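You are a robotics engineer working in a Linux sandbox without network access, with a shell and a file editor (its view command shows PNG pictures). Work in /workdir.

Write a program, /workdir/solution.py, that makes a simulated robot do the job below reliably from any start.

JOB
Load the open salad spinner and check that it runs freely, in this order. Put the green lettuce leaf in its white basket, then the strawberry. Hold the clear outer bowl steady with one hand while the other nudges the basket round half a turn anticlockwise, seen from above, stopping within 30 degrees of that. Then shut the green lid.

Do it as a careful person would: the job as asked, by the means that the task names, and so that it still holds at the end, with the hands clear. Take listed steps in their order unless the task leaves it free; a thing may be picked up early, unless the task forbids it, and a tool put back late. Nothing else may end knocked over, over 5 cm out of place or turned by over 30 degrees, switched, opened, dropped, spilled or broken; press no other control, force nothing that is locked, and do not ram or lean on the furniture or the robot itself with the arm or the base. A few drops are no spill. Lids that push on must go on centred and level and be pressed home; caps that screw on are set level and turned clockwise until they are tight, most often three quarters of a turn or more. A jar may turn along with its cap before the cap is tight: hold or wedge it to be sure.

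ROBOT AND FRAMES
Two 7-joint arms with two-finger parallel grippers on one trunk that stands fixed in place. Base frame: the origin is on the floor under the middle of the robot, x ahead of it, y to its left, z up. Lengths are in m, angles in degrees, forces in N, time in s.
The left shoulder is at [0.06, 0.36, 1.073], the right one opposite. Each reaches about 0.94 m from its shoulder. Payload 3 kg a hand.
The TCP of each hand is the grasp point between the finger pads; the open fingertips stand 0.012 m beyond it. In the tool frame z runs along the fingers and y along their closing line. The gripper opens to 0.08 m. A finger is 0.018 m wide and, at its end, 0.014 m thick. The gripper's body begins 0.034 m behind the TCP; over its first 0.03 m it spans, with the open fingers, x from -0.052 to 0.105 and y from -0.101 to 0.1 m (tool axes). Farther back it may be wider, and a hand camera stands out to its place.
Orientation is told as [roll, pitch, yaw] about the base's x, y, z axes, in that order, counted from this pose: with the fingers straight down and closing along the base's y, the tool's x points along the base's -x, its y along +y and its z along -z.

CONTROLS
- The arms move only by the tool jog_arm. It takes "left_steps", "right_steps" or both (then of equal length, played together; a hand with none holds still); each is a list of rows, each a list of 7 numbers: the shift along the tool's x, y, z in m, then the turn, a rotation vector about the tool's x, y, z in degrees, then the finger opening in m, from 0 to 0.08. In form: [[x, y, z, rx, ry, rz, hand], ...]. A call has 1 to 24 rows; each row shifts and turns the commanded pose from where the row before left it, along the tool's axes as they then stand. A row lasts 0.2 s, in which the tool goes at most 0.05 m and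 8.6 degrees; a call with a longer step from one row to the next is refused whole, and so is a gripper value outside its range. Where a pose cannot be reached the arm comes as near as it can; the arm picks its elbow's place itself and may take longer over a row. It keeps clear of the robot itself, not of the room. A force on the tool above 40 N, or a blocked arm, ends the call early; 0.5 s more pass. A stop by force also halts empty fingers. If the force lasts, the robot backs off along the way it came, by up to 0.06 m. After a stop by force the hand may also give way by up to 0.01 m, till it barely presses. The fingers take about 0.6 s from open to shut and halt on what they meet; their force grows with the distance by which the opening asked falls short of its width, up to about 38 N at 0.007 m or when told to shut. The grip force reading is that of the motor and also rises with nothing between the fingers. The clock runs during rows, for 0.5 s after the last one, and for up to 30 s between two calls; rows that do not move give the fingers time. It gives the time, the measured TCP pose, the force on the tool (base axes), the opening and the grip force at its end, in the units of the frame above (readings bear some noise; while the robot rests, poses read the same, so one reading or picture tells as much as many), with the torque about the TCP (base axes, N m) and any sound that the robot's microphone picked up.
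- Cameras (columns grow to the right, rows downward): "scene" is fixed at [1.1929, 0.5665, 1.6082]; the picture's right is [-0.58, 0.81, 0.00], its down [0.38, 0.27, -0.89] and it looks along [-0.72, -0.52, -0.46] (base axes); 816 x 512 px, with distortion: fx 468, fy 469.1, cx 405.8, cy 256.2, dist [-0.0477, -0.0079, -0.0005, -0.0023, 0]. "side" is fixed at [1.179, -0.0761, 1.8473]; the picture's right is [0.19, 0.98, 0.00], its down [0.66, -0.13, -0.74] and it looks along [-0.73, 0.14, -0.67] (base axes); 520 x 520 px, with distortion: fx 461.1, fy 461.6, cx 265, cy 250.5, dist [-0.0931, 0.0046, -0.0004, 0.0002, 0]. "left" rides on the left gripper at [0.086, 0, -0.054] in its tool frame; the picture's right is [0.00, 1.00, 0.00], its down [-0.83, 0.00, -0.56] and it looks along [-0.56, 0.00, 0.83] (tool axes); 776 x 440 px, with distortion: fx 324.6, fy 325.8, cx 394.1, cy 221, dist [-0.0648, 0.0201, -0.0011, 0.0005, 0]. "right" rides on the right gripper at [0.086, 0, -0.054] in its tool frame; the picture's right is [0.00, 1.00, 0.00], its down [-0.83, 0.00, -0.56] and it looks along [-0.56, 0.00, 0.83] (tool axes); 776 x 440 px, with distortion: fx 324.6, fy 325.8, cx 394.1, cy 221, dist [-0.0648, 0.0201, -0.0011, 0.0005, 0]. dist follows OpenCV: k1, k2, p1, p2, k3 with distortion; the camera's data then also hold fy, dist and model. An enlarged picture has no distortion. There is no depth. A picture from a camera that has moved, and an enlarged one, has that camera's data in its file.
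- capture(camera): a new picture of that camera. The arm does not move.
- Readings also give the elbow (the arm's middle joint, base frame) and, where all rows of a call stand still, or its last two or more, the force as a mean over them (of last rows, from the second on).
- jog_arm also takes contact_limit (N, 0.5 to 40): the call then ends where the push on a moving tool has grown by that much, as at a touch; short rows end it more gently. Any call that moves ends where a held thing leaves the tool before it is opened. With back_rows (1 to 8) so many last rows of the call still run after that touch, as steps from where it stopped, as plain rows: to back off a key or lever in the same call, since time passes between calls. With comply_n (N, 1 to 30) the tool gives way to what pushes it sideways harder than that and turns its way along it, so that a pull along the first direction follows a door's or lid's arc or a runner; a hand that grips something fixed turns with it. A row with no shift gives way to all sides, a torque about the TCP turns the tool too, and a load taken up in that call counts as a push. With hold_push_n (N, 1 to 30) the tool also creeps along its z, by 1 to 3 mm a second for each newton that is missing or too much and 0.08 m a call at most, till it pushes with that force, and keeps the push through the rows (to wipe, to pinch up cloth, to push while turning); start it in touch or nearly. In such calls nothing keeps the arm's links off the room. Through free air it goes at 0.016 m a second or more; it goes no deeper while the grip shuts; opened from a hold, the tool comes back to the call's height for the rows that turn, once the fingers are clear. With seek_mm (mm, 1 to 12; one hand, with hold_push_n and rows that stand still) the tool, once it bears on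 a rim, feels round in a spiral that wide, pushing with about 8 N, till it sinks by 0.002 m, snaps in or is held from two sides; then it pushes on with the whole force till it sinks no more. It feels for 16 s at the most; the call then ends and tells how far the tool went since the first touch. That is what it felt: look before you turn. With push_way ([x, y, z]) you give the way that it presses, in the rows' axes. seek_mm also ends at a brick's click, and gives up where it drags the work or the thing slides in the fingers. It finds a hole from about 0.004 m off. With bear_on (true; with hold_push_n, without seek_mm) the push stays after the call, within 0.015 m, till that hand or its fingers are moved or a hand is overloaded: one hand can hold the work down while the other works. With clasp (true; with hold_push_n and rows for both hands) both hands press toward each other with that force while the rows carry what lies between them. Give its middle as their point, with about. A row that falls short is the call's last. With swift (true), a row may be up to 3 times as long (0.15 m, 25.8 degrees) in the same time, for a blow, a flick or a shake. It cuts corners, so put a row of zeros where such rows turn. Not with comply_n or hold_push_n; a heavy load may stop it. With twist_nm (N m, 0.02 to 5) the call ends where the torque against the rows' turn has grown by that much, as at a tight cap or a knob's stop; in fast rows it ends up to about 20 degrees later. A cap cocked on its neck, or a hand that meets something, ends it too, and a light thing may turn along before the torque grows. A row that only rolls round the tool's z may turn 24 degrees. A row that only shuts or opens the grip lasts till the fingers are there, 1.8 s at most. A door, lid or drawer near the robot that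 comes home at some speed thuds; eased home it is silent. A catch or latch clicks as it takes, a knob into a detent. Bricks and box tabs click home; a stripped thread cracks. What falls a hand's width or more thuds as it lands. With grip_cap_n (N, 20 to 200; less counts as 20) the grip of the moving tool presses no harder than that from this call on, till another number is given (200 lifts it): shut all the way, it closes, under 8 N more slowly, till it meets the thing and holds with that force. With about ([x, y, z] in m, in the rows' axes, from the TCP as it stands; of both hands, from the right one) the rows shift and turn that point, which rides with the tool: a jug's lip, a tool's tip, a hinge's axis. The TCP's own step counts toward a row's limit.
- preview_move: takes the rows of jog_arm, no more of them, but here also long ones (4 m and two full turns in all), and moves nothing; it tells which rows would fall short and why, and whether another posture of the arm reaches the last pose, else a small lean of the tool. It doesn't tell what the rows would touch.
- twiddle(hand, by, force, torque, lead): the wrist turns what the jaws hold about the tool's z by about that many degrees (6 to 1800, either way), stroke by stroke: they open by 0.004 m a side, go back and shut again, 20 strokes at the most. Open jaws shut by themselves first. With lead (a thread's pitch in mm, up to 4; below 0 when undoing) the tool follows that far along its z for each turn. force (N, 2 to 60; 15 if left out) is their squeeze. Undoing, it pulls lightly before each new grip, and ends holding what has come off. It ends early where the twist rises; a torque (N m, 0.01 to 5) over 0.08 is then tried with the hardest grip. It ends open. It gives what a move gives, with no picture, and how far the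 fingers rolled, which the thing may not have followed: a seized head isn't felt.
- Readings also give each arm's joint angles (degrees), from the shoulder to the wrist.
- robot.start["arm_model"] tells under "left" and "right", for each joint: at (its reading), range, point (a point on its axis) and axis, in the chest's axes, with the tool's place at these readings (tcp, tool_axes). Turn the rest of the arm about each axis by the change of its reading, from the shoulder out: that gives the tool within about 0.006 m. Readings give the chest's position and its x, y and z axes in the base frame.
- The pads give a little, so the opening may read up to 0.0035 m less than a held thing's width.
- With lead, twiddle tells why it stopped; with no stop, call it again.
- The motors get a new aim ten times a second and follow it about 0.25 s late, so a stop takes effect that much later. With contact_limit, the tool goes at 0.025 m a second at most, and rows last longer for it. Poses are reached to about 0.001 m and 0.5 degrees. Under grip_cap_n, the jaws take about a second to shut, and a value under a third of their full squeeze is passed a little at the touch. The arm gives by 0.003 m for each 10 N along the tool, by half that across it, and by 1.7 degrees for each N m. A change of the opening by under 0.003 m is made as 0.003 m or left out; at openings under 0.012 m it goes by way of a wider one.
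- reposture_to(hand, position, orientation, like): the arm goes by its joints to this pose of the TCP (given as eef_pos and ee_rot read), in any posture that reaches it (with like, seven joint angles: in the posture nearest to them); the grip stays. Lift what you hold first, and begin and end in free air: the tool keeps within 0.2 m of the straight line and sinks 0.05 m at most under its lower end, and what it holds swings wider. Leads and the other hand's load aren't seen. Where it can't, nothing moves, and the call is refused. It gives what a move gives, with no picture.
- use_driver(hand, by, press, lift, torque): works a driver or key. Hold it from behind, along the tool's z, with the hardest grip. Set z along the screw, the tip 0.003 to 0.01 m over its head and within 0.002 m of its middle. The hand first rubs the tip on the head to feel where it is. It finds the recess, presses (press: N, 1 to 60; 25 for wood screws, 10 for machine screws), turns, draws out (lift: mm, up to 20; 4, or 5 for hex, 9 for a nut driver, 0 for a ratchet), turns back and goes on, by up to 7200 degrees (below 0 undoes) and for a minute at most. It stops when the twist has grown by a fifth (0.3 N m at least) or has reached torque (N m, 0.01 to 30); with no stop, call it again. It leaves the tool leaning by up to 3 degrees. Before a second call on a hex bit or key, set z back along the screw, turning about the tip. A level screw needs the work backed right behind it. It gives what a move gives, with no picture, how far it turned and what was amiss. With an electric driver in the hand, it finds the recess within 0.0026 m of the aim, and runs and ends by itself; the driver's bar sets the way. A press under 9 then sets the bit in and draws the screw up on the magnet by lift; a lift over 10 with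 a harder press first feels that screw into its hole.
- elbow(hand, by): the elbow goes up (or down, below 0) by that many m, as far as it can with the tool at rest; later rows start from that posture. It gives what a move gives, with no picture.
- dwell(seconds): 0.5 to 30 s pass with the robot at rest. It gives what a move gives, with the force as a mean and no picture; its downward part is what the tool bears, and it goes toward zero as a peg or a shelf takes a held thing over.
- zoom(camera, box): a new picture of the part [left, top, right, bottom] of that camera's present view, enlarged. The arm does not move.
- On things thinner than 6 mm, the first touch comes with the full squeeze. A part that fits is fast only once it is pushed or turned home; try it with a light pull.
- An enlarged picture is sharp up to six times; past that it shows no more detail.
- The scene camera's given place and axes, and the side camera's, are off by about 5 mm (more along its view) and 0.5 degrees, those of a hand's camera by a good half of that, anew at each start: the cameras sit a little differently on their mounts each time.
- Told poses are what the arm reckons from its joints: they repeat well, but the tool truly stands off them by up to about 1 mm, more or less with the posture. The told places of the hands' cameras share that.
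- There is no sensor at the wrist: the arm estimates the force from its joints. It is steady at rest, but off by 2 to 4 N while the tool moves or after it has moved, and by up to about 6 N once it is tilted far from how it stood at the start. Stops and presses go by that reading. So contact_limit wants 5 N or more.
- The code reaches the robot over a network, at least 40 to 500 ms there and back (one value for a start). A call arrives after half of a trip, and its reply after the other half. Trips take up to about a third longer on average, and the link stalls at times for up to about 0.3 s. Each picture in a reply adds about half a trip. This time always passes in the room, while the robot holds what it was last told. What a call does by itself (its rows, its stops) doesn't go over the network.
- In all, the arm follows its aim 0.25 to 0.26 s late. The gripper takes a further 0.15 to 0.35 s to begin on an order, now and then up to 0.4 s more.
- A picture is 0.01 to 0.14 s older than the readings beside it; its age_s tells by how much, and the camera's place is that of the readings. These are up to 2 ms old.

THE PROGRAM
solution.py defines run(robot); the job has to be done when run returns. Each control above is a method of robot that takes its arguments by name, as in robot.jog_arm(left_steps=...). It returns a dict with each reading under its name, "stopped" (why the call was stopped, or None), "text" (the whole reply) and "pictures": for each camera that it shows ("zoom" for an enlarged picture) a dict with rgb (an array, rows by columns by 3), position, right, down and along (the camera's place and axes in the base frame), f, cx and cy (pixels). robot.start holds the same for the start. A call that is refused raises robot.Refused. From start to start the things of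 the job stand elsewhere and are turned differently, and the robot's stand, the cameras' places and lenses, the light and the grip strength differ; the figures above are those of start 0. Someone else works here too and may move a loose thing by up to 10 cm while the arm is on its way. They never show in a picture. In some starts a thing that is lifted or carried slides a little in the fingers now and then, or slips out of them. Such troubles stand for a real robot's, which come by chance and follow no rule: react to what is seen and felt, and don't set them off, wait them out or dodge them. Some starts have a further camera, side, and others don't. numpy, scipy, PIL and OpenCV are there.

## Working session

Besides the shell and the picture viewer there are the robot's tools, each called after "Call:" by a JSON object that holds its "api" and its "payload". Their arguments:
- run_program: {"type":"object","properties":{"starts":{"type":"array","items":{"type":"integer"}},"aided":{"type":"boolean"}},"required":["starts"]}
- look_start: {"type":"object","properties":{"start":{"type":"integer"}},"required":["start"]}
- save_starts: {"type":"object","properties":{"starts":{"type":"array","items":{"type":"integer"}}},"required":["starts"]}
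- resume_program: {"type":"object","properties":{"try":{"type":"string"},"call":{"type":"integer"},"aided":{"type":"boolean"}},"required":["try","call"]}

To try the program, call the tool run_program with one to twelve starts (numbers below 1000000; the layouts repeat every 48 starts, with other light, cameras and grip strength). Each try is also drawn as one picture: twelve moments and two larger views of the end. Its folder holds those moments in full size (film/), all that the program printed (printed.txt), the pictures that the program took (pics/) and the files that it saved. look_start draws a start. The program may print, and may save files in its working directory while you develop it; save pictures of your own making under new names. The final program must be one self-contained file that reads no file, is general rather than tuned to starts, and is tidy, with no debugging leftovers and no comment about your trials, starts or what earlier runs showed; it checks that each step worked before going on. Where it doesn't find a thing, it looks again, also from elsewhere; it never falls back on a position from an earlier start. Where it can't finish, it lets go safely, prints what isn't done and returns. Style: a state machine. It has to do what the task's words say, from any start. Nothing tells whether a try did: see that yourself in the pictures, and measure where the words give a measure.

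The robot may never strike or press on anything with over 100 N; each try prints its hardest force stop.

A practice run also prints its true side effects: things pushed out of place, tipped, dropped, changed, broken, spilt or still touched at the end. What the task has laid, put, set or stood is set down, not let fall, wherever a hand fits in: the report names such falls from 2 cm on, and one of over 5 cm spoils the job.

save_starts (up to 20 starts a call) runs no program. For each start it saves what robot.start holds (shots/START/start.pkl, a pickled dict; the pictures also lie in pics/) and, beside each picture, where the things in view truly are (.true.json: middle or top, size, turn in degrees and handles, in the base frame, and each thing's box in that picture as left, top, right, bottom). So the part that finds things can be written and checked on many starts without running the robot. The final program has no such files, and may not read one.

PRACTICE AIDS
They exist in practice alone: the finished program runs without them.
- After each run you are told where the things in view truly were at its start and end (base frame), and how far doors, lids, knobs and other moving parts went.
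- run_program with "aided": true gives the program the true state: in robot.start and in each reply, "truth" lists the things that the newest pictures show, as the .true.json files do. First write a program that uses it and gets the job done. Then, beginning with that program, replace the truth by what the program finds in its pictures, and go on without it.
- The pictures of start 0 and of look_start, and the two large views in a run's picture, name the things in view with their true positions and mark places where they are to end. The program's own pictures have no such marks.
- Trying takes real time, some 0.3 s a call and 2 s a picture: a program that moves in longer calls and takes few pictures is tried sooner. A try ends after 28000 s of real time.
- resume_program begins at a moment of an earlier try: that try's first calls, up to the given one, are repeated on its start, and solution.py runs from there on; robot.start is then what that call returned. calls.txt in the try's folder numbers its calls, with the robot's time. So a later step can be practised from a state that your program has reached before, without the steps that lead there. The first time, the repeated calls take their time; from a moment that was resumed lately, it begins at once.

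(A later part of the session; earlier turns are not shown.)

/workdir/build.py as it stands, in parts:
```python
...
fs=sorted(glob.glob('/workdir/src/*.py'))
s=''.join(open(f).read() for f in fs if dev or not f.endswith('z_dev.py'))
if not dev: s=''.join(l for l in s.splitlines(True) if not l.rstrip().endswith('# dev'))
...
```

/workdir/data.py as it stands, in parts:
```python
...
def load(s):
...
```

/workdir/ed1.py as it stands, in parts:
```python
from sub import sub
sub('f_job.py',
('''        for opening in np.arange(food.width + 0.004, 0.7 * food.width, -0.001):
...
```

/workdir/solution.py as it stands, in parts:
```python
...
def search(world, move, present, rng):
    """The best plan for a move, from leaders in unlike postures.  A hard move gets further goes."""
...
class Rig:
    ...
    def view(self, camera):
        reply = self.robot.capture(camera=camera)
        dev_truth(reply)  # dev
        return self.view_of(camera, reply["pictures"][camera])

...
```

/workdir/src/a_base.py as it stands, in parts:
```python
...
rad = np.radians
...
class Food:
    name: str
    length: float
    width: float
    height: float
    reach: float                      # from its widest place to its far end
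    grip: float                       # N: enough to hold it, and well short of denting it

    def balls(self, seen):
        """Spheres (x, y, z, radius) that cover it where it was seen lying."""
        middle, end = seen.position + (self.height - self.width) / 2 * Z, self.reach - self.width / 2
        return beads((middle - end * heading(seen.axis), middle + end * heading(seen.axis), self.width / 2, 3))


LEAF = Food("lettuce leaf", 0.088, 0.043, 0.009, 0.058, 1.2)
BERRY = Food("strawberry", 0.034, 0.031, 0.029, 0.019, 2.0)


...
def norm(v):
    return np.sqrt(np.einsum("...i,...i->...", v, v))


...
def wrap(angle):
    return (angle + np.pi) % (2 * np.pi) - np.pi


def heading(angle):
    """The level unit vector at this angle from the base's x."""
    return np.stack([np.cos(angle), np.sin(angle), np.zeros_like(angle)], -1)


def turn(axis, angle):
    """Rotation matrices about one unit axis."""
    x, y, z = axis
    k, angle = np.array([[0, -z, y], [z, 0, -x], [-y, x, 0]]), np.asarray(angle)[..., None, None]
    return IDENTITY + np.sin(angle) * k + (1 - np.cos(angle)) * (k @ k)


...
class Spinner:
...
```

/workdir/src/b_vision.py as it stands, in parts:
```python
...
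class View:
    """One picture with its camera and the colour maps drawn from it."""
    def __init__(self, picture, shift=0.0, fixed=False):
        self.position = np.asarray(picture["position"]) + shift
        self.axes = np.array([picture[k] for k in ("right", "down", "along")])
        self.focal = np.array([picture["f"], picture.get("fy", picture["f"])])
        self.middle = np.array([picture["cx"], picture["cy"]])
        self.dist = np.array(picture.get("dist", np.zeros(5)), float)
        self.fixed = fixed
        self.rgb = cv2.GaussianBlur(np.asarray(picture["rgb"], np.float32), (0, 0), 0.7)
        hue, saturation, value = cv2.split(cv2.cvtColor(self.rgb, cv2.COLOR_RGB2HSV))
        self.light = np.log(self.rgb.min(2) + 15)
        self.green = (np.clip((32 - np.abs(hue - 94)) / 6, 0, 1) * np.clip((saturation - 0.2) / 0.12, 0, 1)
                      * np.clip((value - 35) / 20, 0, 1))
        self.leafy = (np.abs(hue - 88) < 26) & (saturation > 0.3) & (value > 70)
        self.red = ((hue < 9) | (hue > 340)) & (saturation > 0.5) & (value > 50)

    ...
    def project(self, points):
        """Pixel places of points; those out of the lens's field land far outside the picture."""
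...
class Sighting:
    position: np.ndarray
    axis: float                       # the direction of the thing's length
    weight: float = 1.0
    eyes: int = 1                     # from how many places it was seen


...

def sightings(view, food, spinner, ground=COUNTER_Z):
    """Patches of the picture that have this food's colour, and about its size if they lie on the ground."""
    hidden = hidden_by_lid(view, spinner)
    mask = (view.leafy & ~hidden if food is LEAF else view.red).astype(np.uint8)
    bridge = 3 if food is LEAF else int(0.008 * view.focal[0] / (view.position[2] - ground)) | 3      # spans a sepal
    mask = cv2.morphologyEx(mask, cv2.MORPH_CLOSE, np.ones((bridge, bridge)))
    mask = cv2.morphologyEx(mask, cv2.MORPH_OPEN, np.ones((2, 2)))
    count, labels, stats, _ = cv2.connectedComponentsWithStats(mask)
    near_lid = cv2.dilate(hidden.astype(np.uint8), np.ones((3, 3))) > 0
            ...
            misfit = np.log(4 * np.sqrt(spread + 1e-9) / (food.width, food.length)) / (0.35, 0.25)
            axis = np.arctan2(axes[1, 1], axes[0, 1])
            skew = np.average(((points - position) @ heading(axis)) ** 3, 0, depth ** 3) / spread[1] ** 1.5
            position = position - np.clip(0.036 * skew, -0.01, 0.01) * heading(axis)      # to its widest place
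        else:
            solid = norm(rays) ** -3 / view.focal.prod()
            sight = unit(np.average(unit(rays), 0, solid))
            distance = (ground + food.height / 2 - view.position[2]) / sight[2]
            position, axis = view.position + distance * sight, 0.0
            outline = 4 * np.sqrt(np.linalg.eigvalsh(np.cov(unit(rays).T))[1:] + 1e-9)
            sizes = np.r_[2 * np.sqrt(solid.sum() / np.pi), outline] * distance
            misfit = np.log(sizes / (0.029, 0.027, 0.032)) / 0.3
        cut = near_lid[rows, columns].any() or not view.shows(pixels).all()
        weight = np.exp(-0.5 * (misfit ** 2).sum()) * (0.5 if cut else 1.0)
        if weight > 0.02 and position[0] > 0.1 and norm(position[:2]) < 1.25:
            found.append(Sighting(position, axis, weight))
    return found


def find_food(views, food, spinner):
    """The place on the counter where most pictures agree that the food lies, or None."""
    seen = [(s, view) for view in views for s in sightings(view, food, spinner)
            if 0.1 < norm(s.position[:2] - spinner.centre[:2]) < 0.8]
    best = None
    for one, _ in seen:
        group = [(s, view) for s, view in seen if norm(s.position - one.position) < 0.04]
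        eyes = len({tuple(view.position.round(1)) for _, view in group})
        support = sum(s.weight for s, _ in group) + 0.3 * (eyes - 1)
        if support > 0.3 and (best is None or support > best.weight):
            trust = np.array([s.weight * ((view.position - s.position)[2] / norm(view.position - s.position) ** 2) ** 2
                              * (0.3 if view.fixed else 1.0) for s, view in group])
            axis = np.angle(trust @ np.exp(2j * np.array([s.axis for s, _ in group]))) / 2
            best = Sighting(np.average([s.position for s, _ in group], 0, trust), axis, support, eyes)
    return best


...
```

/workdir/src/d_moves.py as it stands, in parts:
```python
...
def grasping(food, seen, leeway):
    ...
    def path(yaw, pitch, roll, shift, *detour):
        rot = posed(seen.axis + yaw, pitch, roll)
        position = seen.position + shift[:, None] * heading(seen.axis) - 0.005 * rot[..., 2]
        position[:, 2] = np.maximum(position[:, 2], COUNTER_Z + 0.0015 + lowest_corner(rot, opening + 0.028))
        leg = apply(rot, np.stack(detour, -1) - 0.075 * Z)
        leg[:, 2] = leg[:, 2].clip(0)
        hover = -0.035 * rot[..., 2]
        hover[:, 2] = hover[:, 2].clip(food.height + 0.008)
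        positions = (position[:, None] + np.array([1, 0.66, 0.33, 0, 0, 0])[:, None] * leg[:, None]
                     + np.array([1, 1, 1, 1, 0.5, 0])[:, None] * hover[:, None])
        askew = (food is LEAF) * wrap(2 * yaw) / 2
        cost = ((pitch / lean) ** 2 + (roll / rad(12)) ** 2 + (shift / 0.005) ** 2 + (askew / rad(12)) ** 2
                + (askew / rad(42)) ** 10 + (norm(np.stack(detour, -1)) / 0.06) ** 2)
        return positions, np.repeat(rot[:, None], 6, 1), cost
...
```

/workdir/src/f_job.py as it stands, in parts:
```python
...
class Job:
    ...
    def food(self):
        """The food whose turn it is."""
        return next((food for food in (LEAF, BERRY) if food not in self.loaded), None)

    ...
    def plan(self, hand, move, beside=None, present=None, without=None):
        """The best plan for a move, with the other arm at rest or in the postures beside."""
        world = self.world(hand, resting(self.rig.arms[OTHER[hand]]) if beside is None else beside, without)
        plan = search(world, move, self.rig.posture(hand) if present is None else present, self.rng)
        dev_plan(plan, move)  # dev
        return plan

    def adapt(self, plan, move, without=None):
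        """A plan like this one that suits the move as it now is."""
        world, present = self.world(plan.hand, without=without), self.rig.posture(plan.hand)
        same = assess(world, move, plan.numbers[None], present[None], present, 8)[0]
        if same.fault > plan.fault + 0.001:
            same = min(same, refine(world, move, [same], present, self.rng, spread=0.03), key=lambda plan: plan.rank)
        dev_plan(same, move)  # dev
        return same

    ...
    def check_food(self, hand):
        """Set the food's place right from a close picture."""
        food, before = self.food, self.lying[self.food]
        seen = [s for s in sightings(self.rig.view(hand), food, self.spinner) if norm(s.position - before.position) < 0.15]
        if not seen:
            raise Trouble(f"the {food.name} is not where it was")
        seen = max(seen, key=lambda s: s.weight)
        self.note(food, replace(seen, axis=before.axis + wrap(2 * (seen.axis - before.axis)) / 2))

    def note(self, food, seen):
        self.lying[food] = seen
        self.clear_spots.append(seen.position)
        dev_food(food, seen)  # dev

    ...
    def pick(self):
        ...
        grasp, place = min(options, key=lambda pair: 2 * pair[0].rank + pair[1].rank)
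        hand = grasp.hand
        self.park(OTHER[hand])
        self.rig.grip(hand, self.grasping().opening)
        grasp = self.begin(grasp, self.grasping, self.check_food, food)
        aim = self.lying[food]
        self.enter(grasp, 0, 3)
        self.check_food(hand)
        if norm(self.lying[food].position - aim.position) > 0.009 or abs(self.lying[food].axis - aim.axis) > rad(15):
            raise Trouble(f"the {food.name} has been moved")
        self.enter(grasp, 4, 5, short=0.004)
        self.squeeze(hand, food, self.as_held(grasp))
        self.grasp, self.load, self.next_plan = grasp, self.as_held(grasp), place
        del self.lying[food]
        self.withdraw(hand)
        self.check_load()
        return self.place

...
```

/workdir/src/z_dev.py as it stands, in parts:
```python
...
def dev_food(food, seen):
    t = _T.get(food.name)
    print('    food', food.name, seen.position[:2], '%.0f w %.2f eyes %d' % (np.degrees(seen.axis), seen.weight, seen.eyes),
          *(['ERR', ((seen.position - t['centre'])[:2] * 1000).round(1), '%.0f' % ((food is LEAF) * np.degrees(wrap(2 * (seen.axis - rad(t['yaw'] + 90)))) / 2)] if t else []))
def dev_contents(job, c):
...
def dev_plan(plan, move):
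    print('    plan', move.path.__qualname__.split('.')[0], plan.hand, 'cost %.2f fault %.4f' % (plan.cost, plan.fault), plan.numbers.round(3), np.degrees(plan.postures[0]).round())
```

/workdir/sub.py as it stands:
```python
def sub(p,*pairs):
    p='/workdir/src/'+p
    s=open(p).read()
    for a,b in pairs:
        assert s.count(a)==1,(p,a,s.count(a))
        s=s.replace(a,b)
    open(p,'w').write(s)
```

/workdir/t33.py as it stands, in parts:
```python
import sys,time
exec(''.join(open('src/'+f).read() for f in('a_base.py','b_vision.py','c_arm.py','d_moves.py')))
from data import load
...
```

```bash
cd /workdir; export OMP_NUM_THREADS=1 OPENBLAS_NUM_THREADS=1; cat > ed2.py <<'EOF'
from sub import sub
sub('a_base.py',
('''    grip: float                       # N: enough to hold it, and well short of denting it
''','''    grip: float                       # N: enough to hold it, and well short of denting it
    askew: float                      # how far off square to its length it is still gripped well
'''),
('0.058, 1.2)','0.058, 1.2, rad(12))'),
('0.019, 2.0)\n','''0.019, 2.0, rad(22))
BERRY_PROFILE = np.array([(-0.019, 0.002), (-0.0095, 0.0115), (0.001, 0.015), (0.007, 0.0143), (0.013, 0.0105)])
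BERRY_CROWN = 0.015                   # where its sepals sit on its axis; the profile gives radii along that axis
'''))
sub('b_vision.py',
('''        self.red = (''','''        self.sepals = (np.abs(hue - 95) < 35) & (saturation > 0.42) & (value > 25)
        self.red = ('''),
('''def sightings(view''','''def berry_axis(view, position, pixels):
    """Which way a lying strawberry's crown points, by the outline of its red pixels and by the sepals near them."""
    axes, ways = rad(np.arange(0, 360, 5.0)), heading(np.linspace(0, 2 * np.pi, 24, endpoint=False))
    body = (BERRY_PROFILE[:, :1, None] * X + BERRY_PROFILE[:, 1:, None] * np.roll(ways, 1, 1)).reshape(-1, 3)
    scale = 1000 * (position - view.position) @ view.axes[2] / view.focal[0]      # millimetres to a pixel
    outlines = view.project(position + body @ turn(Z, axes).swapaxes(1, 2))
    waves = np.fft.rfft((pixels @ ways[:, :2].T).max(0) - (outlines @ ways[:, :2].T).max(1))
    waves[:, :2] = 0                  # size and place do not count
    misfit = np.abs(np.fft.irfft(waves)).mean(1)
    sepals = np.argwhere(cv2.erode(view.sepals.astype(np.uint8), np.ones((2, 2))))[:, ::-1] - 0.5
    sepals = sepals[norm(sepals - view.project(position)) * scale < 26]
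    if len(sepals):
        crowns = view.project(position + BERRY_CROWN * heading(axes))
        misfit += 0.1 * min(len(sepals) * scale ** 2 / 80, 1) * norm(crowns - np.median(sepals, 0))
    return axes[np.argmin(misfit)]


def sightings(view'''),
('''            position, axis = view.position + distance * sight, 0.0
''','''            position, axis = view.position + distance * sight, None
'''),
('''            found.append(Sighting(position, axis, weight))''','''            found.append(Sighting(position, axis if food is LEAF else berry_axis(view, position, pixels), weight))'''))
sub('d_moves.py',
('''        askew = (food is LEAF) * wrap(2 * yaw) / 2
        cost = ((pitch / lean) ** 2 + (roll / rad(12)) ** 2 + (shift / 0.005) ** 2 + (askew / rad(12)) ** 2
                + (askew / rad(42)) ** 10 +''','''        askew = wrap(2 * yaw) / 2 / food.askew
        cost = ((pitch / lean) ** 2 + (roll / rad(12)) ** 2 + (shift / 0.005) ** 2 + askew ** 2
                + (askew / 3.5) ** 10 +'''))
sub('f_job.py',
('''        dev_plan(same, move)  # dev
''','''        if not same.usable or same.cost > plan.cost + 2:
            same = min(same, search(world, move, present, self.rng), key=lambda plan: plan.rank)
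        dev_plan(same, move)  # dev
'''),
('''        self.note(food, replace(seen, axis=before.axis + wrap(2 * (seen.axis - before.axis)) / 2))
''','''        turned = wrap(2 * (seen.axis - before.axis)) / 2
        self.note(food, replace(seen, axis=before.axis + turned * (abs(turned) > 0.4 * food.askew)))
'''),
('''        if norm(self.lying[food].position - aim.position) > 0.009 or abs(self.lying[food].axis - aim.axis) > rad(15):
''','''        seen = self.lying[food]
        if norm(seen.position - aim.position) > 0.009 or abs(seen.axis - aim.axis) > 1.3 * food.askew:
'''))
sub('z_dev.py',("((food is LEAF) * np.degrees","(np.degrees"))
EOF
python ed2.py && python build.py && cat > t38.py <<'EOF'
import pickle,json,numpy as np,cv2,time
from PIL import Image
from solution import *
D=pickle.load(open('tmp/berries.pkl','rb')); E=[]
for f,shift,c,fa,t in D:
    if t[2]>10: continue
    j=json.load(open(f[:-4]+'.json')); j['rgb']=np.array(Image.open(f).convert('RGB'))
    s=min(sightings(View(j,shift),BERRY,Spinner(c,fa)),key=lambda s:norm(s.position-t[0]))
    E.append(np.degrees(wrap(2*(s.axis-rad(t[1]+90))))/2)
print(np.round(E)); print(np.median(np.abs(E)),np.abs(E).max(), np.mean(E))
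EOF
python t38.py; cat t10.py; cat t33.py; cat data.py
```

```text
1536 lines
[ -1.  -6.  -4.  -4.  -5. -15.   0.   0.  -1.  -6.  -3.  11.   1.  -4. -10. -10.   3.  -2.   3.   3.  -5.  -5.   0.   0.   0.  -5. -10.  -1.  -6.   2.  -3.  -6. -11.  -6.  -6.  -1.   4.   0.   3.   3.  -2.  -2.   3.
   7.   2.  10.  15.  -2.  -7.  -8. -13.   0.   0.  -5. -10.]
3.99999999999998 15.000000000000009 -2.0909090909090886
import sys,time
exec(open('src/a_base.py').read()+open('src/b_vision.py').read())
from data import load
from devlib import ori
for s in range(24):
    d,T=load(s); t0=time.time(); views={}
    for c,p in d['pictures'].items():
        if c in HANDS:
            R=ori(d[c+'_ee_rot']); e=mount_error(p,np.array(d[c+'_eef_pos']),R); views[c]=View(p,R@e)
        else: views[c]=View(p,fixed=True)
    t1=time.time(); out=[]
    for names in (['scene','left','right'],['scene']):
        V=[views[n] for n in names]
        sp,val=find_spinner(V); out.append('sp %s %.1f sc %.2f'%(((sp.centre[:2]-T['c'])*1000).round(),np.degrees(wrap(sp.facing-T['hinge'])),val))
        if len(names)==1: continue
        t2=time.time()
        for f,k in((LEAF,'leaf'),(BERRY,'berry')):
            b=find_food(V,f,sp)
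            false=[(n,round(x.weight,2)) for n in views for x in sightings(views[n],f,sp) if norm(x.position-T[k])>.04]
            out.append('%s NONE'%k if b is None else '%s %s %s w %.1f %s'%(k,((b.position-T[k])@turn(Z,rad(T['leaf_yaw']+90))*1000).round()[:2],round(np.degrees(wrap(2*(b.axis-rad(T['leaf_yaw']+90))))/2) if f is LEAF else '',b.weight,[(n,float(w)) for n,w in false] or ''))
    print(s,' | '.join(out),'t %.1f %.1f'%(t1-t0,t2-t1),flush=True)
import sys,time
exec(''.join(open('src/'+f).read() for f in('a_base.py','b_vision.py','c_arm.py','d_moves.py')))
from data import load
np.set_printoptions(precision=3,suppress=True,linewidth=200)
for s in map(int,sys.argv[1:]):
    d,T=load(s); rng=np.random.default_rng(s); arms={h:Arm(h,d) for h in HANDS}; sp=Spinner(np.r_[T['c'],0],T['hinge'])
    other=dict(left='right',right='left'); rest={h:resting(arms[h]) for h in HANDS}
    for f,k in((LEAF,'leaf'),(BERRY,'berry')):
        out=[]
        for i in range(4):
            while 1:
                p=T[k]+(i>0)*rng.uniform(0.05,0.1)*heading(rng.uniform(0,6.3))
                if norm(p[:2]-sp.centre[:2])>0.125+f.length/2: break
            seen=Sighting(p,rad(T[k+'_yaw']+90),1); best=None
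            for h in sorted(HANDS,key=lambda h:norm(arms[h].shoulder-p)):
                w=World(arms[h],arms[other[h]].outline(rest[other[h]]),sp,[],[T['leaf'],T['berry'],p])
                g=search(w,grasping(f,seen,0.05),rest[h],rng)
                if best is None or g.rank<best[0].rank: best=g,w
                if g.sound: break
            g,w=best
            b=f.balls(seen); ld=np.c_[(b[:,:3]-g.positions[-1])@g.rots[-1],b[:,3]]
            pl=search(w,placing(f,ld,sp),g.postures[0],rng) if g.usable else None
            out.append('%s d%.2f s%2.0f a%3.0f p%3.0f%s%s'%(g.hand[0],norm(p[:2]-sp.centre[:2]),1000*w.stray(*w.arm.spheres(g.postures,HULL)).max(),(f is LEAF)*np.degrees(wrap(2*g.numbers[0])/2),np.degrees(g.numbers[1]),'' if g.sound else ' GRASP%.3f'%g.fault,'' if pl is None or pl.sound else ' PLACE%.3f'%pl.fault))
        print(s,k[0],' | '.join(out),flush=True)
import pickle,json,glob,numpy as np
def load(s):
    d=pickle.load(open(f'/workdir/shots/{s}/start.pkl','rb')); th={}
    for f in glob.glob(f'/workdir/shots/{s}/pics/*.true.json'):
        for t in json.load(open(f))['things']:
            th[t['name']+('T' if 'top' in t else '')]=t
    pv=np.array(th['salad spinner lid']['pivot']); c=np.array(th['salad spinner basket']['pivot'])
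    T=dict(c=c[:2],hinge=np.arctan2(*(pv-c)[1::-1]),leaf=np.array(th['lettuce leaf']['centre']),leaf_yaw=th['lettuce leaf']['yaw'],
           berry=np.array(th['strawberry']['centre']),berry_yaw=th['strawberry']['yaw'])
    return d,T
```

```bash
cd /workdir; export OMP_NUM_THREADS=1 OPENBLAS_NUM_THREADS=1; sed -i "s/round(np.degrees(wrap(2\*(b.axis-rad(T\['leaf_yaw'\]+90))))\/2) if f is LEAF else ''/round(np.degrees(wrap(2*(b.axis-rad(T[k+'_yaw']+90))))\/2)/; s/^exec(open/dev_print=lambda *a:0\nexec(open/" t10.py; sed -i "s/(f is LEAF)\*np.degrees/np.degrees/; s/((LEAF,'leaf'),(BERRY,'berry'))/((BERRY,'berry'),)/; s/range(4)/range(2)/" t33.py; (python t10.py | cut -c1-200 > tmp/t10.out &) ; timeout 560 python t33.py $(seq 0 23); cat tmp/t10.out
```

```text
0 b l d0.22 s 5 a  9 p  3 | l d0.24 s 8 a  7 p -3
1 b l d0.18 s 0 a  1 p-10 | l d0.15 s 0 a  1 p-31
2 b l d0.24 s 5 a -1 p -1 | l d0.22 s 0 a -0 p -0
3 b l d0.21 s13 a -3 p-31 | l d0.19 s 0 a-13 p-23
4 b l d0.29 s 0 a  0 p 13 | l d0.22 s 0 a  1 p-17
5 b l d0.33 s12 a -7 p-21 | l d0.28 s24 a-12 p-12
6 b l d0.29 s 0 a -0 p  2 | l d0.38 s 0 a -1 p -1
7 b l d0.28 s 7 a -4 p  1 | l d0.34 s 0 a  0 p  6
8 b l d0.49 s12 a -6 p-19 | l d0.57 s 8 a -4 p-11
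9 b l d0.39 s10 a -2 p  5 | l d0.42 s 0 a  1 p  2
10 b l d0.29 s 0 a  4 p-16 | l d0.23 s 0 a-10 p 47
11 b l d0.20 s 0 a -4 p-24 | l d0.18 s 0 a-17 p-26
12 b l d0.28 s13 a 10 p-19 | l d0.35 s14 a  8 p-19
13 b l d0.28 s 0 a  1 p  2 | l d0.33 s 0 a  2 p  2
14 b l d0.23 s 5 a  5 p -4 | l d0.16 s21 a 10 p-16
15 b l d0.35 s15 a -9 p -1 | l d0.42 s 9 a -5 p-12
16 b l d0.43 s22 a 13 p-24 | l d0.36 s 0 a -1 p -0
17 b l d0.34 s23 a-11 p-34 | l d0.34 s50 a-33 p 50 GRASP0.007
18 b l d0.30 s 0 a -5 p-22 | l d0.25 s26 a-22 p 45
19 b l d0.49 s11 a -6 p-21 | l d0.54 s 0 a-14 p 42
20 b l d0.52 s 4 a -4 p -9 | l d0.50 s 0 a  0 p  2
21 b l d0.23 s53 a 74 p 57 GRASP0.003 | l d0.28 s43 a 15 p 14
22 b l d0.27 s23 a -9 p  4 | l d0.29 s37 a -8 p -3
23 b l d0.44 s10 a  8 p-21 | l d0.43 s13 a  7 p-18
0 sp [ 2. -1.] -0.2 sc 2.44 | leaf [ 7. -3.] 3 w 2.4  | berry [-1. -4.] 66 w 2.3  | sp [4. 2.] -0.7 sc 1.03 t 0.7 0.7
1 sp [-1. -4.] 1.0 sc 2.34 | leaf [10. -2.] -3 w 3.0  | berry [-2.  0.] -29 w 3.2  | sp [3. 6.] 0.0 sc 0.90 t 0.6 1.1
2 sp [-3. -0.] 0.1 sc 2.35 | leaf [ 8. -2.] -3 w 2.9  | berry [-1. -0.] 53 w 3.0  | sp [ 5. -0.] -0.3 sc 0.81 t 0.6 0.9
3 sp [2. 0.] -0.5 sc 2.40 | leaf [ 8. -0.] 0 w 2.9  | berry [-3. -1.] 45 w 2.6  | sp [4. 3.] -0.8 sc 0.95 t 0.6 0.8
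4 sp [ 1. -2.] 0.3 sc 1.56 | leaf [10.  4.] 1 w 3.0  | berry [ 2. -1.] -14 w 1.2  | sp [-5. -6.] -1.4 sc 0.54 t 0.6 0.8
5 sp [ 2. -2.] -0.1 sc 2.55 | leaf [10. -3.] -2 w 3.1  | berry [ 5. -2.] -90 w 0.5  | sp [ 5. -1.] 0.1 sc 0.90 t 0.7 0.9
6 sp [-5. -0.] -0.5 sc 1.98 | leaf NONE | berry [-1.  3.] -50 w 2.7  | sp [8. 6.] 1.9 sc 0.56 t 0.7 0.8
7 sp [5. 3.] 1.0 sc 2.18 | leaf [14. -3.] -4 w 2.5  | berry [2. 1.] 0 w 1.0 [('scene', 0.65)] | sp [6. 2.] 0.9 sc 0.94 t 0.6 0.9
8 sp [-0.  1.] -0.2 sc 2.33 | leaf [9. 3.] 3 w 2.8  | berry [-5.  1.] -69 w 2.0 [('scene', 0.49)] | sp [16.  3.] 0.0 sc 0.56 t 0.6 0.8
9 sp [-3. -1.] 0.3 sc 2.44 | leaf [9. 1.] 3 w 3.1  | berry [ 2. -3.] 31 w 3.3  | sp [ 8. 10.] 1.3 sc 0.65 t 0.6 1.0
10 sp [ 1. -2.] -0.4 sc 3.11 | leaf [6. 3.] 1 w 1.8  | berry [-5.  1.] -74 w 1.9 [('scene', 0.22)] | sp [-2. -5.] -0.5 sc 0.77 t 0.7 0.8
11 sp [-1. -1.] 0.5 sc 2.59 | leaf [7. 0.] -3 w 2.0  | berry [-4. -1.] 63 w 2.1  | sp [ -9. -16.] 1.1 sc 0.77 t 0.7 0.8
12 sp [ 2. -2.] -0.4 sc 2.74 | leaf [7. 5.] 2 w 1.9  | berry [1. 9.] 52 w 1.3  | sp [-0. -0.] -0.2 sc 0.66 t 0.7 0.8
13 sp [2. 1.] 0.2 sc 2.37 | leaf [2. 0.] -4 w 2.7  | berry [-9.  2.] 52 w 2.3 [('scene', 0.13)] | sp [22.  2.] -0.2 sc 0.76 t 0.6 0.8
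14 sp [4. 0.] 0.1 sc 2.17 | leaf [6. 1.] 0 w 2.6  | berry [-4.  2.] -85 w 1.2  | sp [ 8. -2.] -0.1 sc 1.04 t 0.6 0.8
15 sp [ 1. -0.] -0.8 sc 3.33 | leaf [ 5. -2.] 0 w 3.0  | berry [-1. -6.] 82 w 1.9  | sp [12.  1.] 0.6 sc 0.93 t 0.6 0.8
16 sp [-3. -3.] 0.5 sc 3.00 | leaf [10.  4.] 1 w 3.0  | berry [3. 3.] 6 w 3.2  | sp [ -7. -11.] 0.6 sc 0.94 t 0.6 0.9
17 sp [-2.  0.] -1.0 sc 2.39 | leaf [ 6. -1.] 0 w 2.9  | berry NONE | sp [-4. 10.] -0.5 sc 0.38 t 0.6 0.9
18 sp [-0.  1.] 0.4 sc 1.91 | leaf [10.  6.] 4 w 2.9  | berry [-0.  2.] -3 w 1.6  | sp [ 5. -4.] -0.5 sc 0.82 t 0.5 1.1
19 sp [ 3. -0.] -0.1 sc 2.26 | leaf [10.  5.] 4 w 1.9  | berry [0. 5.] -2 w 3.1  | sp [ 5. -6.] -0.7 sc 0.82 t 0.6 0.9
20 sp [-3. -1.] 0.3 sc 2.85 | leaf [ 9. -1.] 3 w 3.0  | berry [-7. -1.] -56 w 2.1  | sp [-368.  247.] -83.5 sc 0.20 t 0.6 0.7
21 sp [-2.  0.] 0.0 sc 2.88 | leaf [11. -0.] -2 w 2.9  | berry NONE | sp [ 5. -9.] 1.4 sc 0.54 t 0.6 0.8
22 sp [-2. -2.] -0.1 sc 3.08 | leaf [12. -3.] -3 w 2.9  | berry [0. 3.] 76 w 1.6  | sp [  8. -17.] 1.2 sc 0.89 t 0.6 0.8
23 sp [1. 1.] -0.5 sc 1.73 | leaf [13. -2.] -1 w 2.8  | berry [ 6. -5.] 68 w 1.7  | sp [  9. -15.] -5.1 sc 0.58 t 0.6 1.0
```

```bash
cd /workdir; export OMP_NUM_THREADS=1 OPENBLAS_NUM_THREADS=1; cat > ed2.py <<'EOF'
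from sub import sub
sub('b_vision.py',
('''    weight: float = 1.0
''','''    weight: float = 1.0
    axis_known: bool = True           # a strawberry's shows only from close by
'''),
('''            position, axis = view.position + distance * sight, None
''','''            position = view.position + distance * sight
            axis = berry_axis(view, position, pixels) if distance < 0.3 else None
'''),
('''Sighting(position, axis if food is LEAF else berry_axis(view, position, pixels), weight))''','''Sighting(position, axis or 0.0, weight, axis is not None))'''),
('''            axis = np.angle(trust @ np.exp(2j * np.array([s.axis for s, _ in group]))) / 2
            best = Sighting(np.average([s.position for s, _ in group], 0, trust), axis, support, eyes)
''','''            axis = trust @ [s.axis_known * np.exp(2j * s.axis) for s, _ in group]
            position = np.average([s.position for s, _ in group], 0, trust)
            best = Sighting(position, np.angle(axis) / 2, support, axis != 0, eyes)
'''))
sub('d_moves.py',("askew = wrap(2 * yaw) / 2 / food.askew","askew = seen.axis_known * wrap(2 * yaw) / 2 / food.askew"))
sub('f_job.py',("same.cost > plan.cost + 2","same.cost > plan.cost + 1"))
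EOF
python ed2.py && python build.py && python t38.py
```

```text
1539 lines
[ -1.  -6.  -4.  -4.  -5. -15.   0.   0.  -1.  -6.  -3.  11.   1.  -4. -10. -10.   3.  -2.   3.   3.  -5.  -5.   0.   0.   0.  -5. -10.  -1.  -6.   2.  -3.  -6. -11.  -6.  -6.  -1.   4.   0.   3.   3.  -2.  -2.   3.
   7.   2.  10.  15.  -2.  -7.  -8. -13.   0.   0.  -5. -10.]
3.99999999999998 15.000000000000009 -2.0909090909090886
```

Call:
{"api": "run_program", "payload": {"starts": [15,16,19,20,22,23], "aided": true}}

```text
start 15: the program ran to its end; ended at 290 s after 166 calls; force stops 0; side effects: none; picture: runs/042_start15/film.png
truly, at the start (base frame, m): lettuce leaf middle [0.624, -0.222, 0.904], turned 60.0 degrees; salad spinner basket top [0.627, 0.016, 0.916], turned 3.0 degrees; strawberry middle [0.604, 0.363, 0.914], turned 158.0 degrees; salad spinner middle [0.627, 0.023, 0.964], turned 3.0 degrees; salad spinner basket middle [0.627, 0.016, 0.947], turned to -0.0 degrees (shut 0.0, open 360.0); salad spinner lid middle [0.618, 0.189, 1.158], turned to 105.0 degrees (shut 0.0, open 105.0); salad spinner crank middle [0.616, 0.224, 1.103], turned to -0.0 degrees (shut 0.0, open 360.0)
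truly, at the end (base frame, m): lettuce leaf middle [0.599, -0.015, 0.92], turned -126.0 degrees; strawberry middle [0.651, 0.009, 0.93], turned -12.0 degrees; salad spinner middle [0.627, 0.022, 0.964], turned 4.0 degrees; salad spinner basket middle [0.628, 0.015, 0.947], turned to 184.5 degrees (shut 0.0, open 360.0); salad spinner lid middle [0.628, 0.013, 1.029], turned to -0.0 degrees (shut 0.0, open 105.0)
truly, parts that move: salad spinner basket turns from 0 (shut) to 360 (open) degrees: -0 at the start, -0 to 184.6 on the way, 184.6 at the end; salad spinner lid turns from 0 (shut) to 105 (open) degrees: 105 at the start, -0 to 105 on the way, -0 at the end; salad spinner crank turns from 0 (shut) to 360 (open) degrees: -0 at the start, -0.1 to -0 on the way, -0.1 at the end; cutlery top drawer slides from 0 (shut) to 380 (open) mm: 0 at the start, 0 to 0 on the way, 0 at the end; cutlery second drawer slides from 0 (shut) to 380 (open) mm: 0 at the start, 0 to 0 on the way, 0 at the end; salad spinner basket turns from 0 (shut) to 360 (open) degrees: -0 at the start, -0 to 185.3 on the way, 184.7 at the end; salad spinner basket turns from 0 (shut) to 360 (open) degrees: 184.5 at the start, 184.5 to 184.5 on the way, 184.5 at the end; salad spinner basket turns from 0 (shut) to 360 (open) degrees: 184.5 at the start, 184.5 to 184.5 on the way, 184.5 at the end
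3.9
       285.8 left repost at [0.6339 0.3631 1.3897] off [-0.4  0.2  0.2] F [-0.1  1.3  0.9] gap 0.0619/0.0620 0.0 N 
       287.5 left repost at [0.4492 0.5782 1.4423] off [-0.9  0.6  0.3] F [-0.7  0.4  0.6] gap 0.0619/0.0620 0.1 N 
       289.3 left repost at [0.2377 0.6141 1.4677] off [0.1 0.4 0.3] F [-0.1  0.2  0.6] gap 0.0619/0.0620 0.0 N 
       290.0 right repost at [ 0.2374 -0.614   1.4671] off [-0.2  0.1 -0.3] F [ 0.4 -0.5  0.7] gap 0.0150/0.0151 0.3 N 
The job is done.
                                                                                                                                                                                                                                                                                                                                                                                                                                                                                                                                                                                                                                                                                                                                                                                                                                                                                                                                                                                                                                                                                                                                                                                                                                                                                                                                                                                                                                                                                                                                                                                                                                                                                                                                                                                                                                                                                                                                                                            
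STATES survey pick place inspect pick recover survey pick place inspect hold nudge inspect shut check_lid retire

start 16: the program ran to its end; ended at 274 s after 144 calls; force stops 0; side effects: none; picture: runs/042_start16/film.png
truly, at the start (base frame, m): lettuce leaf middle [0.56, -0.193, 0.904], turned 109.0 degrees; salad spinner basket top [0.625, 0.033, 0.916], turned -71.0 degrees; strawberry middle [0.754, 0.445, 0.914], turned -116.0 degrees; salad spinner middle [0.632, 0.035, 0.964], turned -71.0 degrees; salad spinner basket middle [0.625, 0.033, 0.947], turned to -0.0 degrees (shut 0.0, open 360.0); salad spinner lid middle [0.788, 0.09, 1.158], turned to 105.0 degrees (shut 0.0, open 105.0)
truly, at the end (base frame, m): lettuce leaf middle [0.602, -0.001, 0.92], turned -115.0 degrees; salad spinner basket top [0.623, 0.033, 0.916], turned 106.0 degrees; salad spinner middle [0.63, 0.035, 0.964], turned -71.0 degrees; salad spinner basket middle [0.623, 0.033, 0.947], turned to 177.1 degrees (shut 0.0, open 360.0); salad spinner lid middle [0.621, 0.032, 1.029], turned to -0.0 degrees (shut 0.0, open 105.0)
truly, parts that move: salad spinner basket turns from 0 (shut) to 360 (open) degrees: -0 at the start, -0.1 to 177.5 on the way, 177.5 at the end; salad spinner lid turns from 0 (shut) to 105 (open) degrees: 105 at the start, -0 to 105 on the way, -0 at the end; salad spinner crank turns from 0 (shut) to 360 (open) degrees: -0 at the start, -0 to 0.1 on the way, 0.1 at the end; basin cupboard left door turns from 0 (shut) to 102 (open) degrees: 0 at the start, 0 to 0 on the way, 0 at the end; cutlery top drawer slides from 0 (shut) to 380 (open) mm: 0 at the start, 0 to 0 on the way, 0 at the end; cutlery second drawer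 slides from 0 (shut) to 380 (open) mm: 0 at the start, 0 to 0 on the way, 0 at the end; soda maker locking bolt slides from 0 (shut) to 22 (open) mm: 0 at the start, 0 to 0 on the way, 0 at the end; soda maker ram slides from -2 (shut) to 51 (open) mm: 0 at the start, 0 to 0 on the way, 0 at the end
 266.8 left repost at [0.5548 0.0182 1.1649] off [-0.2  0.1 -0.2] F [ 1.1 -0.9  0.3] gap 0.0620/0.0620 0.1 N 
       268.7 left repost at [0.6019 0.0621 1.3154] off [-0.7 -0.4  0.4] F [1.2 0.3 0.9] gap 0.0620/0.0620 0.0 N 
    lid angle 0.0
STATE retire 268.7
       271.4 left repost at [0.5273 0.4534 1.4046] off [ 0.9 -1.  -0.1] F [0.1 0.3 1.7] gap 0.0620/0.0620 0.0 N 
       273.9 left repost at [0.239  0.6141 1.4671] off [ 1.4  0.2 -0.2] F [-1.5 -0.1  1.1] gap 0.0620/0.0620 0.1 N 
The job is done.
                                                                                                                                                                                                                                                                                                                                                                                                                                                                                                                                                                                                                                                                                                                                                                                                                                                                                                                                                                                                                                                                                                                                                                                                                                                                                                                                                                                                                                                                                                                                                                                                                                                        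                                                                                                                                                                                                                                                                                                                    
STATES survey pick place inspect pick place inspect hold nudge inspect shut check_lid retire

start 19: the program ran to its end; ended at 287 s after 165 calls; force stops 0; side effects: none; picture: runs/042_start19/film.png
truly, at the start (base frame, m): lettuce leaf middle [0.727, -0.334, 0.904], turned -152.0 degrees; salad spinner basket top [0.703, -0.113, 0.916], turned 81.0 degrees; strawberry middle [0.887, 0.343, 0.914], turned -41.0 degrees; salad spinner middle [0.696, -0.112, 0.964], turned 81.0 degrees; salad spinner basket middle [0.703, -0.113, 0.947], turned to -0.0 degrees (shut 0.0, open 360.0); salad spinner lid middle [0.532, -0.085, 1.158], turned to 105.0 degrees (shut 0.0, open 105.0); salad spinner crank middle [0.497, -0.079, 1.103], turned to 0.0 degrees (shut 0.0, open 360.0)
truly, at the end (base frame, m): lettuce leaf middle [0.745, -0.121, 0.92], turned 13.0 degrees; salad spinner middle [0.696, -0.111, 0.964], turned 81.0 degrees; salad spinner basket middle [0.704, -0.112, 0.947], turned to 177.5 degrees (shut 0.0, open 360.0); salad spinner lid middle [0.706, -0.112, 1.029], turned to -0.0 degrees (shut 0.0, open 105.0); food dehydrator heat dial middle [0.21, 0.766, 1.137], turned to 0.0 degrees (shut 0.0, open 180.0)
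truly, parts that move: salad spinner basket turns from 0 (shut) to 360 (open) degrees: -0 at the start, -0.4 to -0 on the way, -0.4 at the end; salad spinner lid turns from 0 (shut) to 105 (open) degrees: 105 at the start, -0 to 105 on the way, -0 at the end; salad spinner crank turns from 0 (shut) to 360 (open) degrees: 0 at the start, 0 to 0.3 on the way, 0.3 at the end; food dehydrator heat dial turns from 0 (shut) to 180 (open) degrees: 0 at the start, 0 to 0 on the way, 0 at the end; cutlery top drawer slides from 0 (shut) to 380 (open) mm: 0 at the start, 0 to 0 on the way, 0 at the end; food dehydrator door turns from 0 (shut) to 110 (open) degrees: 0 at the start, 0 to 0 on the way, 0 at the end; butter churn paddle turns from 0 (shut) to 360 (open) degrees: 0 at the start, 0 to 0 on the way, 0 at the end; butter churn crank turns from 0 (shut) to 360 (open) degrees: 0 at the start, 0 to 0 on the way, 0 at the end
 [ 0.7052 -0.1075  1.3161] off [ 0.1 -0.2  0.1] F [ 0.8  1.5 -1.1] gap 0.0620/0.0620 0.1 N 
    lid angle 0.0
STATE retire 281.5
       283.4 right repost at [ 0.6424 -0.383   1.3973] off [-0.6 -0.5  0.5] F [-0.1 -0.9 -1.5] gap 0.0620/0.0620 0.1 N 
       285.8 right repost at [ 0.4623 -0.5668  1.4499] off [ 0.8 -0.1  0.5] F [ 0.9 -0.3 -1.2] gap 0.0620/0.0620 0.1 N 
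       287.4 right repost at [ 0.2384 -0.6136  1.4667] off [ 0.5  0.3 -0.4] F [ 0.4 -0.1 -0.3] gap 0.0620/0.0620 0.0 N 
The job is done.
                                                                                                                                                                                                                                                                                                                                                                                                                                                                                                                                                                                                                                                                                                                                                                                                                                                                                                                                                                                                                                                                                                                                                                                                                                                                                                                                                                                                                                                                                                                                                                                                                                                                                                                                                                                                                                                                                                                                                                            
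STATES survey pick place inspect pick place inspect hold nudge inspect shut check_lid retire

start 20: the program ran to its end; ended at 452 s after 219 calls; force stops 0; side effects: none; picture: runs/042_start20/film.png
truly, at the start (base frame, m): lettuce leaf middle [0.758, -0.453, 0.904], turned 159.0 degrees; salad spinner basket top [0.704, -0.051, 0.916], turned 8.0 degrees; strawberry middle [0.669, 0.469, 0.914], turned 149.0 degrees; salad spinner middle [0.703, -0.044, 0.964], turned 8.0 degrees; salad spinner basket middle [0.704, -0.051, 0.947], turned to -0.0 degrees (shut 0.0, open 360.0); salad spinner lid middle [0.679, 0.12, 1.158], turned to 105.0 degrees (shut 0.0, open 105.0)
truly, at the end (base frame, m): salad spinner basket top [0.706, -0.054, 0.916], turned -175.0 degrees; strawberry middle [0.707, -0.088, 0.93], turned 106.0 degrees; salad spinner middle [0.705, -0.047, 0.964], turned 9.0 degrees; salad spinner basket middle [0.706, -0.054, 0.947], turned to 176.3 degrees (shut 0.0, open 360.0); salad spinner lid middle [0.706, -0.056, 1.029], turned to -0.0 degrees (shut 0.0, open 105.0); food dehydrator heat dial middle [0.26, 0.916, 1.137], turned to 0.0 degrees (shut 0.0, open 180.0)
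truly, parts that move: salad spinner basket turns from 0 (shut) to 360 (open) degrees: -0 at the start, -0 to -0 on the way, -0 at the end; salad spinner lid turns from 0 (shut) to 105 (open) degrees: 105 at the start, -0 to 105 on the way, -0 at the end; food dehydrator heat dial turns from 0 (shut) to 180 (open) degrees: 0 at the start, 0 to 0 on the way, 0 at the end; salad spinner crank turns from 0 (shut) to 360 (open) degrees: -0 at the start, -0 to 0.1 on the way, 0 at the end; food dehydrator door turns from 0 (shut) to 110 (open) degrees: 0 at the start, 0 to 0 on the way, 0 at the end; cutlery top drawer slides from 0 (shut) to 380 (open) mm: 0 at the start, 0 to 0 on the way, 0 at the end; salad spinner basket turns from 0 (shut) to 360 (open) degrees: -0 at the start, -0 to 176.3 on the way, 176.3 at the end; salad spinner basket turns from 0 (shut) to 360 (open) degrees: 176.3 at the start, 176.3 to 176.3 on the way, 176.3 at the end
3  0.3] F [-1.4 -0.7 -0.9] gap 0.0619/0.0619 0.1 N 
    lid angle 0.0
STATE retire 444.3
       447.4 right repost at [ 0.6688 -0.3574  1.3736] off [-0.5 -0.4 -0.4] F [-2.1  0.6 -0.7] gap 0.0619/0.0619 0.1 N 
       449.8 right repost at [ 0.4787 -0.5665  1.4324] off [-0.9 -0.3  0.3] F [-1.8 -0.2 -0.6] gap 0.0619/0.0619 0.1 N 
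       452.3 right repost at [ 0.2374 -0.614   1.4666] off [-0.4 -0.  -0.4] F [-2.4 -1.4 -0.1] gap 0.0619/0.0619 0.0 N 
The job is done.
                                                                                                                                                                                                                                                                                                                                                                                                                                                                                                                                                                                                                                                                                                                                                                                                                                                                                                                                                                                                                                                                                                                                                                                                                                                                                                                                                                                                                                                                                                                                                                                                                                                                                                                                                                                                                                                                                                                                                                            
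STATES survey pick recover survey pick recover survey pick place inspect pick place inspect hold nudge inspect shut check_lid retire

start 22: the program ran to its end; ended at 321 s after 173 calls; force stops 0; side effects: none; picture: runs/042_start22/film.png
truly, at the start (base frame, m): lettuce leaf middle [0.595, -0.269, 0.904], turned -91.0 degrees; salad spinner basket top [0.715, 0.134, 0.916], turned -33.0 degrees; strawberry middle [0.676, 0.399, 0.914], turned 176.0 degrees; salad spinner middle [0.719, 0.141, 0.964], turned -33.0 degrees; salad spinner basket middle [0.715, 0.134, 0.947], turned to 0.0 degrees (shut 0.0, open 360.0); salad spinner lid middle [0.808, 0.28, 1.158], turned to 105.0 degrees (shut 0.0, open 105.0)
truly, at the end (base frame, m): lettuce leaf middle [0.699, 0.09, 0.92], turned -83.0 degrees; salad spinner middle [0.718, 0.139, 0.964], turned -33.0 degrees; salad spinner basket middle [0.714, 0.132, 0.947], turned to 177.8 degrees (shut 0.0, open 360.0); salad spinner lid middle [0.713, 0.131, 1.029], turned to -0.0 degrees (shut 0.0, open 105.0); food dehydrator heat dial middle [0.21, 0.866, 1.137], turned to 0.0 degrees (shut 0.0, open 180.0)
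truly, parts that move: salad spinner basket turns from 0 (shut) to 360 (open) degrees: 0 at the start, -0.3 to 148.4 on the way, 148.3 at the end; salad spinner lid turns from 0 (shut) to 105 (open) degrees: 105 at the start, -0 to 105 on the way, -0 at the end; food dehydrator heat dial turns from 0 (shut) to 180 (open) degrees: 0 at the start, 0 to 0 on the way, 0 at the end; basin cupboard left door turns from 0 (shut) to 102 (open) degrees: 0 at the start, 0 to 0 on the way, 0 at the end; cutlery top drawer slides from 0 (shut) to 380 (open) mm: 0 at the start, 0 to 0 on the way, 0 at the end; cutlery second drawer slides from 0 (shut) to 380 (open) mm: 0 at the start, 0 to 0 on the way, 0 at the end; food dehydrator door turns from 0 (shut) to 110 (open) degrees: 0 at the start, 0 to 0 on the way, 0 at the end; salad spinner basket turns from 0 (shut) to 360 (open) degrees: -0 at the start, -0 to 178 on the way, 178 at the end
.1129 1.3152] off [-0.  -0.5 -0.2] F [-2.  -0.8  1.1] gap 0.0619/0.0619 0.0 N 
    lid angle 0.0
STATE retire 314.8
       317.2 left repost at [0.655  0.4038 1.3896] off [-0.4  0.5  0.4] F [-2.6  0.1  0.9] gap 0.0619/0.0619 0.1 N 
       319.2 left repost at [0.4588 0.5836 1.4421] off [-1.2  0.1  0.8] F [-1.3 -0.3  1.9] gap 0.0619/0.0619 0.1 N 
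       321.4 left repost at [0.2372 0.6138 1.4677] off [-0.4 -0.   0.5] F [-1.9  0.   0.3] gap 0.0619/0.0619 0.1 N 
The job is done.
                                                                                                                                                                                                                                                                                                                                                                                                                                                                                                                                                                                                                                                                                                                                                                                                                                                                                                                                                                                                                                                                                                                                                                                                                                                                                                                                                                                                                                                                                                                                                                                                                                                                                                                                                                                                                                                                                                                                                                            
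STATES survey pick place inspect pick recover survey seek pick place inspect hold nudge inspect shut check_lid retire

start 23: the program ran to its end; ended at 257 s after 142 calls; force stops 0; side effects: none; picture: runs/042_start23/film.png
truly, at the start (base frame, m): lettuce leaf middle [0.566, -0.242, 0.904], turned -113.0 degrees; salad spinner basket top [0.598, 0.02, 0.916], turned -90.0 degrees; strawberry middle [0.707, 0.45, 0.914], turned 84.0 degrees; salad spinner middle [0.606, 0.02, 0.964], turned -90.0 degrees; salad spinner basket middle [0.598, 0.02, 0.947], turned to -0.0 degrees (shut 0.0, open 360.0); salad spinner lid middle [0.771, 0.02, 1.158], turned to 105.0 degrees (shut 0.0, open 105.0)
truly, at the end (base frame, m): lettuce leaf middle [0.596, 0.06, 0.92], turned 105.0 degrees; strawberry middle [0.62, 0.007, 0.93], turned 145.0 degrees; salad spinner middle [0.601, 0.018, 0.964], turned -90.0 degrees; salad spinner basket middle [0.594, 0.018, 0.947], turned to 180.3 degrees (shut 0.0, open 360.0); salad spinner lid middle [0.592, 0.018, 1.029], turned to -0.0 degrees (shut 0.0, open 105.0)
truly, parts that move: salad spinner basket turns from 0 (shut) to 360 (open) degrees: -0 at the start, -0 to -0 on the way, -0 at the end; salad spinner lid turns from 0 (shut) to 105 (open) degrees: 105 at the start, -0 to 105 on the way, -0 at the end; salad spinner crank turns from 0 (shut) to 360 (open) degrees: -0 at the start, -0 to 0.1 on the way, 0.1 at the end; cutlery top drawer slides from 0 (shut) to 380 (open) mm: 0 at the start, 0 to 0 on the way, 0 at the end; cutlery second drawer slides from 0 (shut) to 380 (open) mm: 0 at the start, 0 to 0 on the way, 0 at the end; salad spinner basket turns from 0 (shut) to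 360 (open) degrees: -0 at the start, -0 to -0 on the way, -0 at the end; salad spinner basket turns from 0 (shut) to 360 (open) degrees: -0 at the start, -0.2 to 180.6 on the way, 180.6 at the end; soda maker locking bolt slides from 0 (shut) to 22 (open) mm: 0 at the start, 0 to 0 on the way, 0 at the end
 left repost at [0.5367 0.0365 1.207 ] off [-0.1  0.  -0.4] F [-0.4 -3.4 -0.8] gap 0.0570/0.0570 0.1 N 
       252.7 left repost at [0.5878 0.0521 1.3092] off [-0.1  0.  -0.7] F [ 0.9 -0.9 -0.6] gap 0.0570/0.0570 0.0 N 
    lid angle 0.0
STATE retire 252.7
       254.8 left repost at [0.5191 0.462  1.4024] off [-1.2  0.5  0.6] F [ 0.2 -0.5 -0.4] gap 0.0570/0.0570 0.2 N 
       256.6 left repost at [0.2376 0.614  1.4671] off [-0.4  0.  -0.1] F [ 1.9 -1.8 -0.8] gap 0.0570/0.0570 0.0 N 
The job is done.
                                                                                                                                                                                                                                                                                                                                                                                                                                                                                                                                                                                                                                                                                                                                                                                                                                                                                                                                                                                                                                                                                                                                                                                                                                                                                                                                                                                                                                                                                                                                                                                                                                                 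                                                                                                                                                                                                                                                                                                                           
STATES survey pick place inspect pick place inspect hold nudge inspect shut check_lid retire
```

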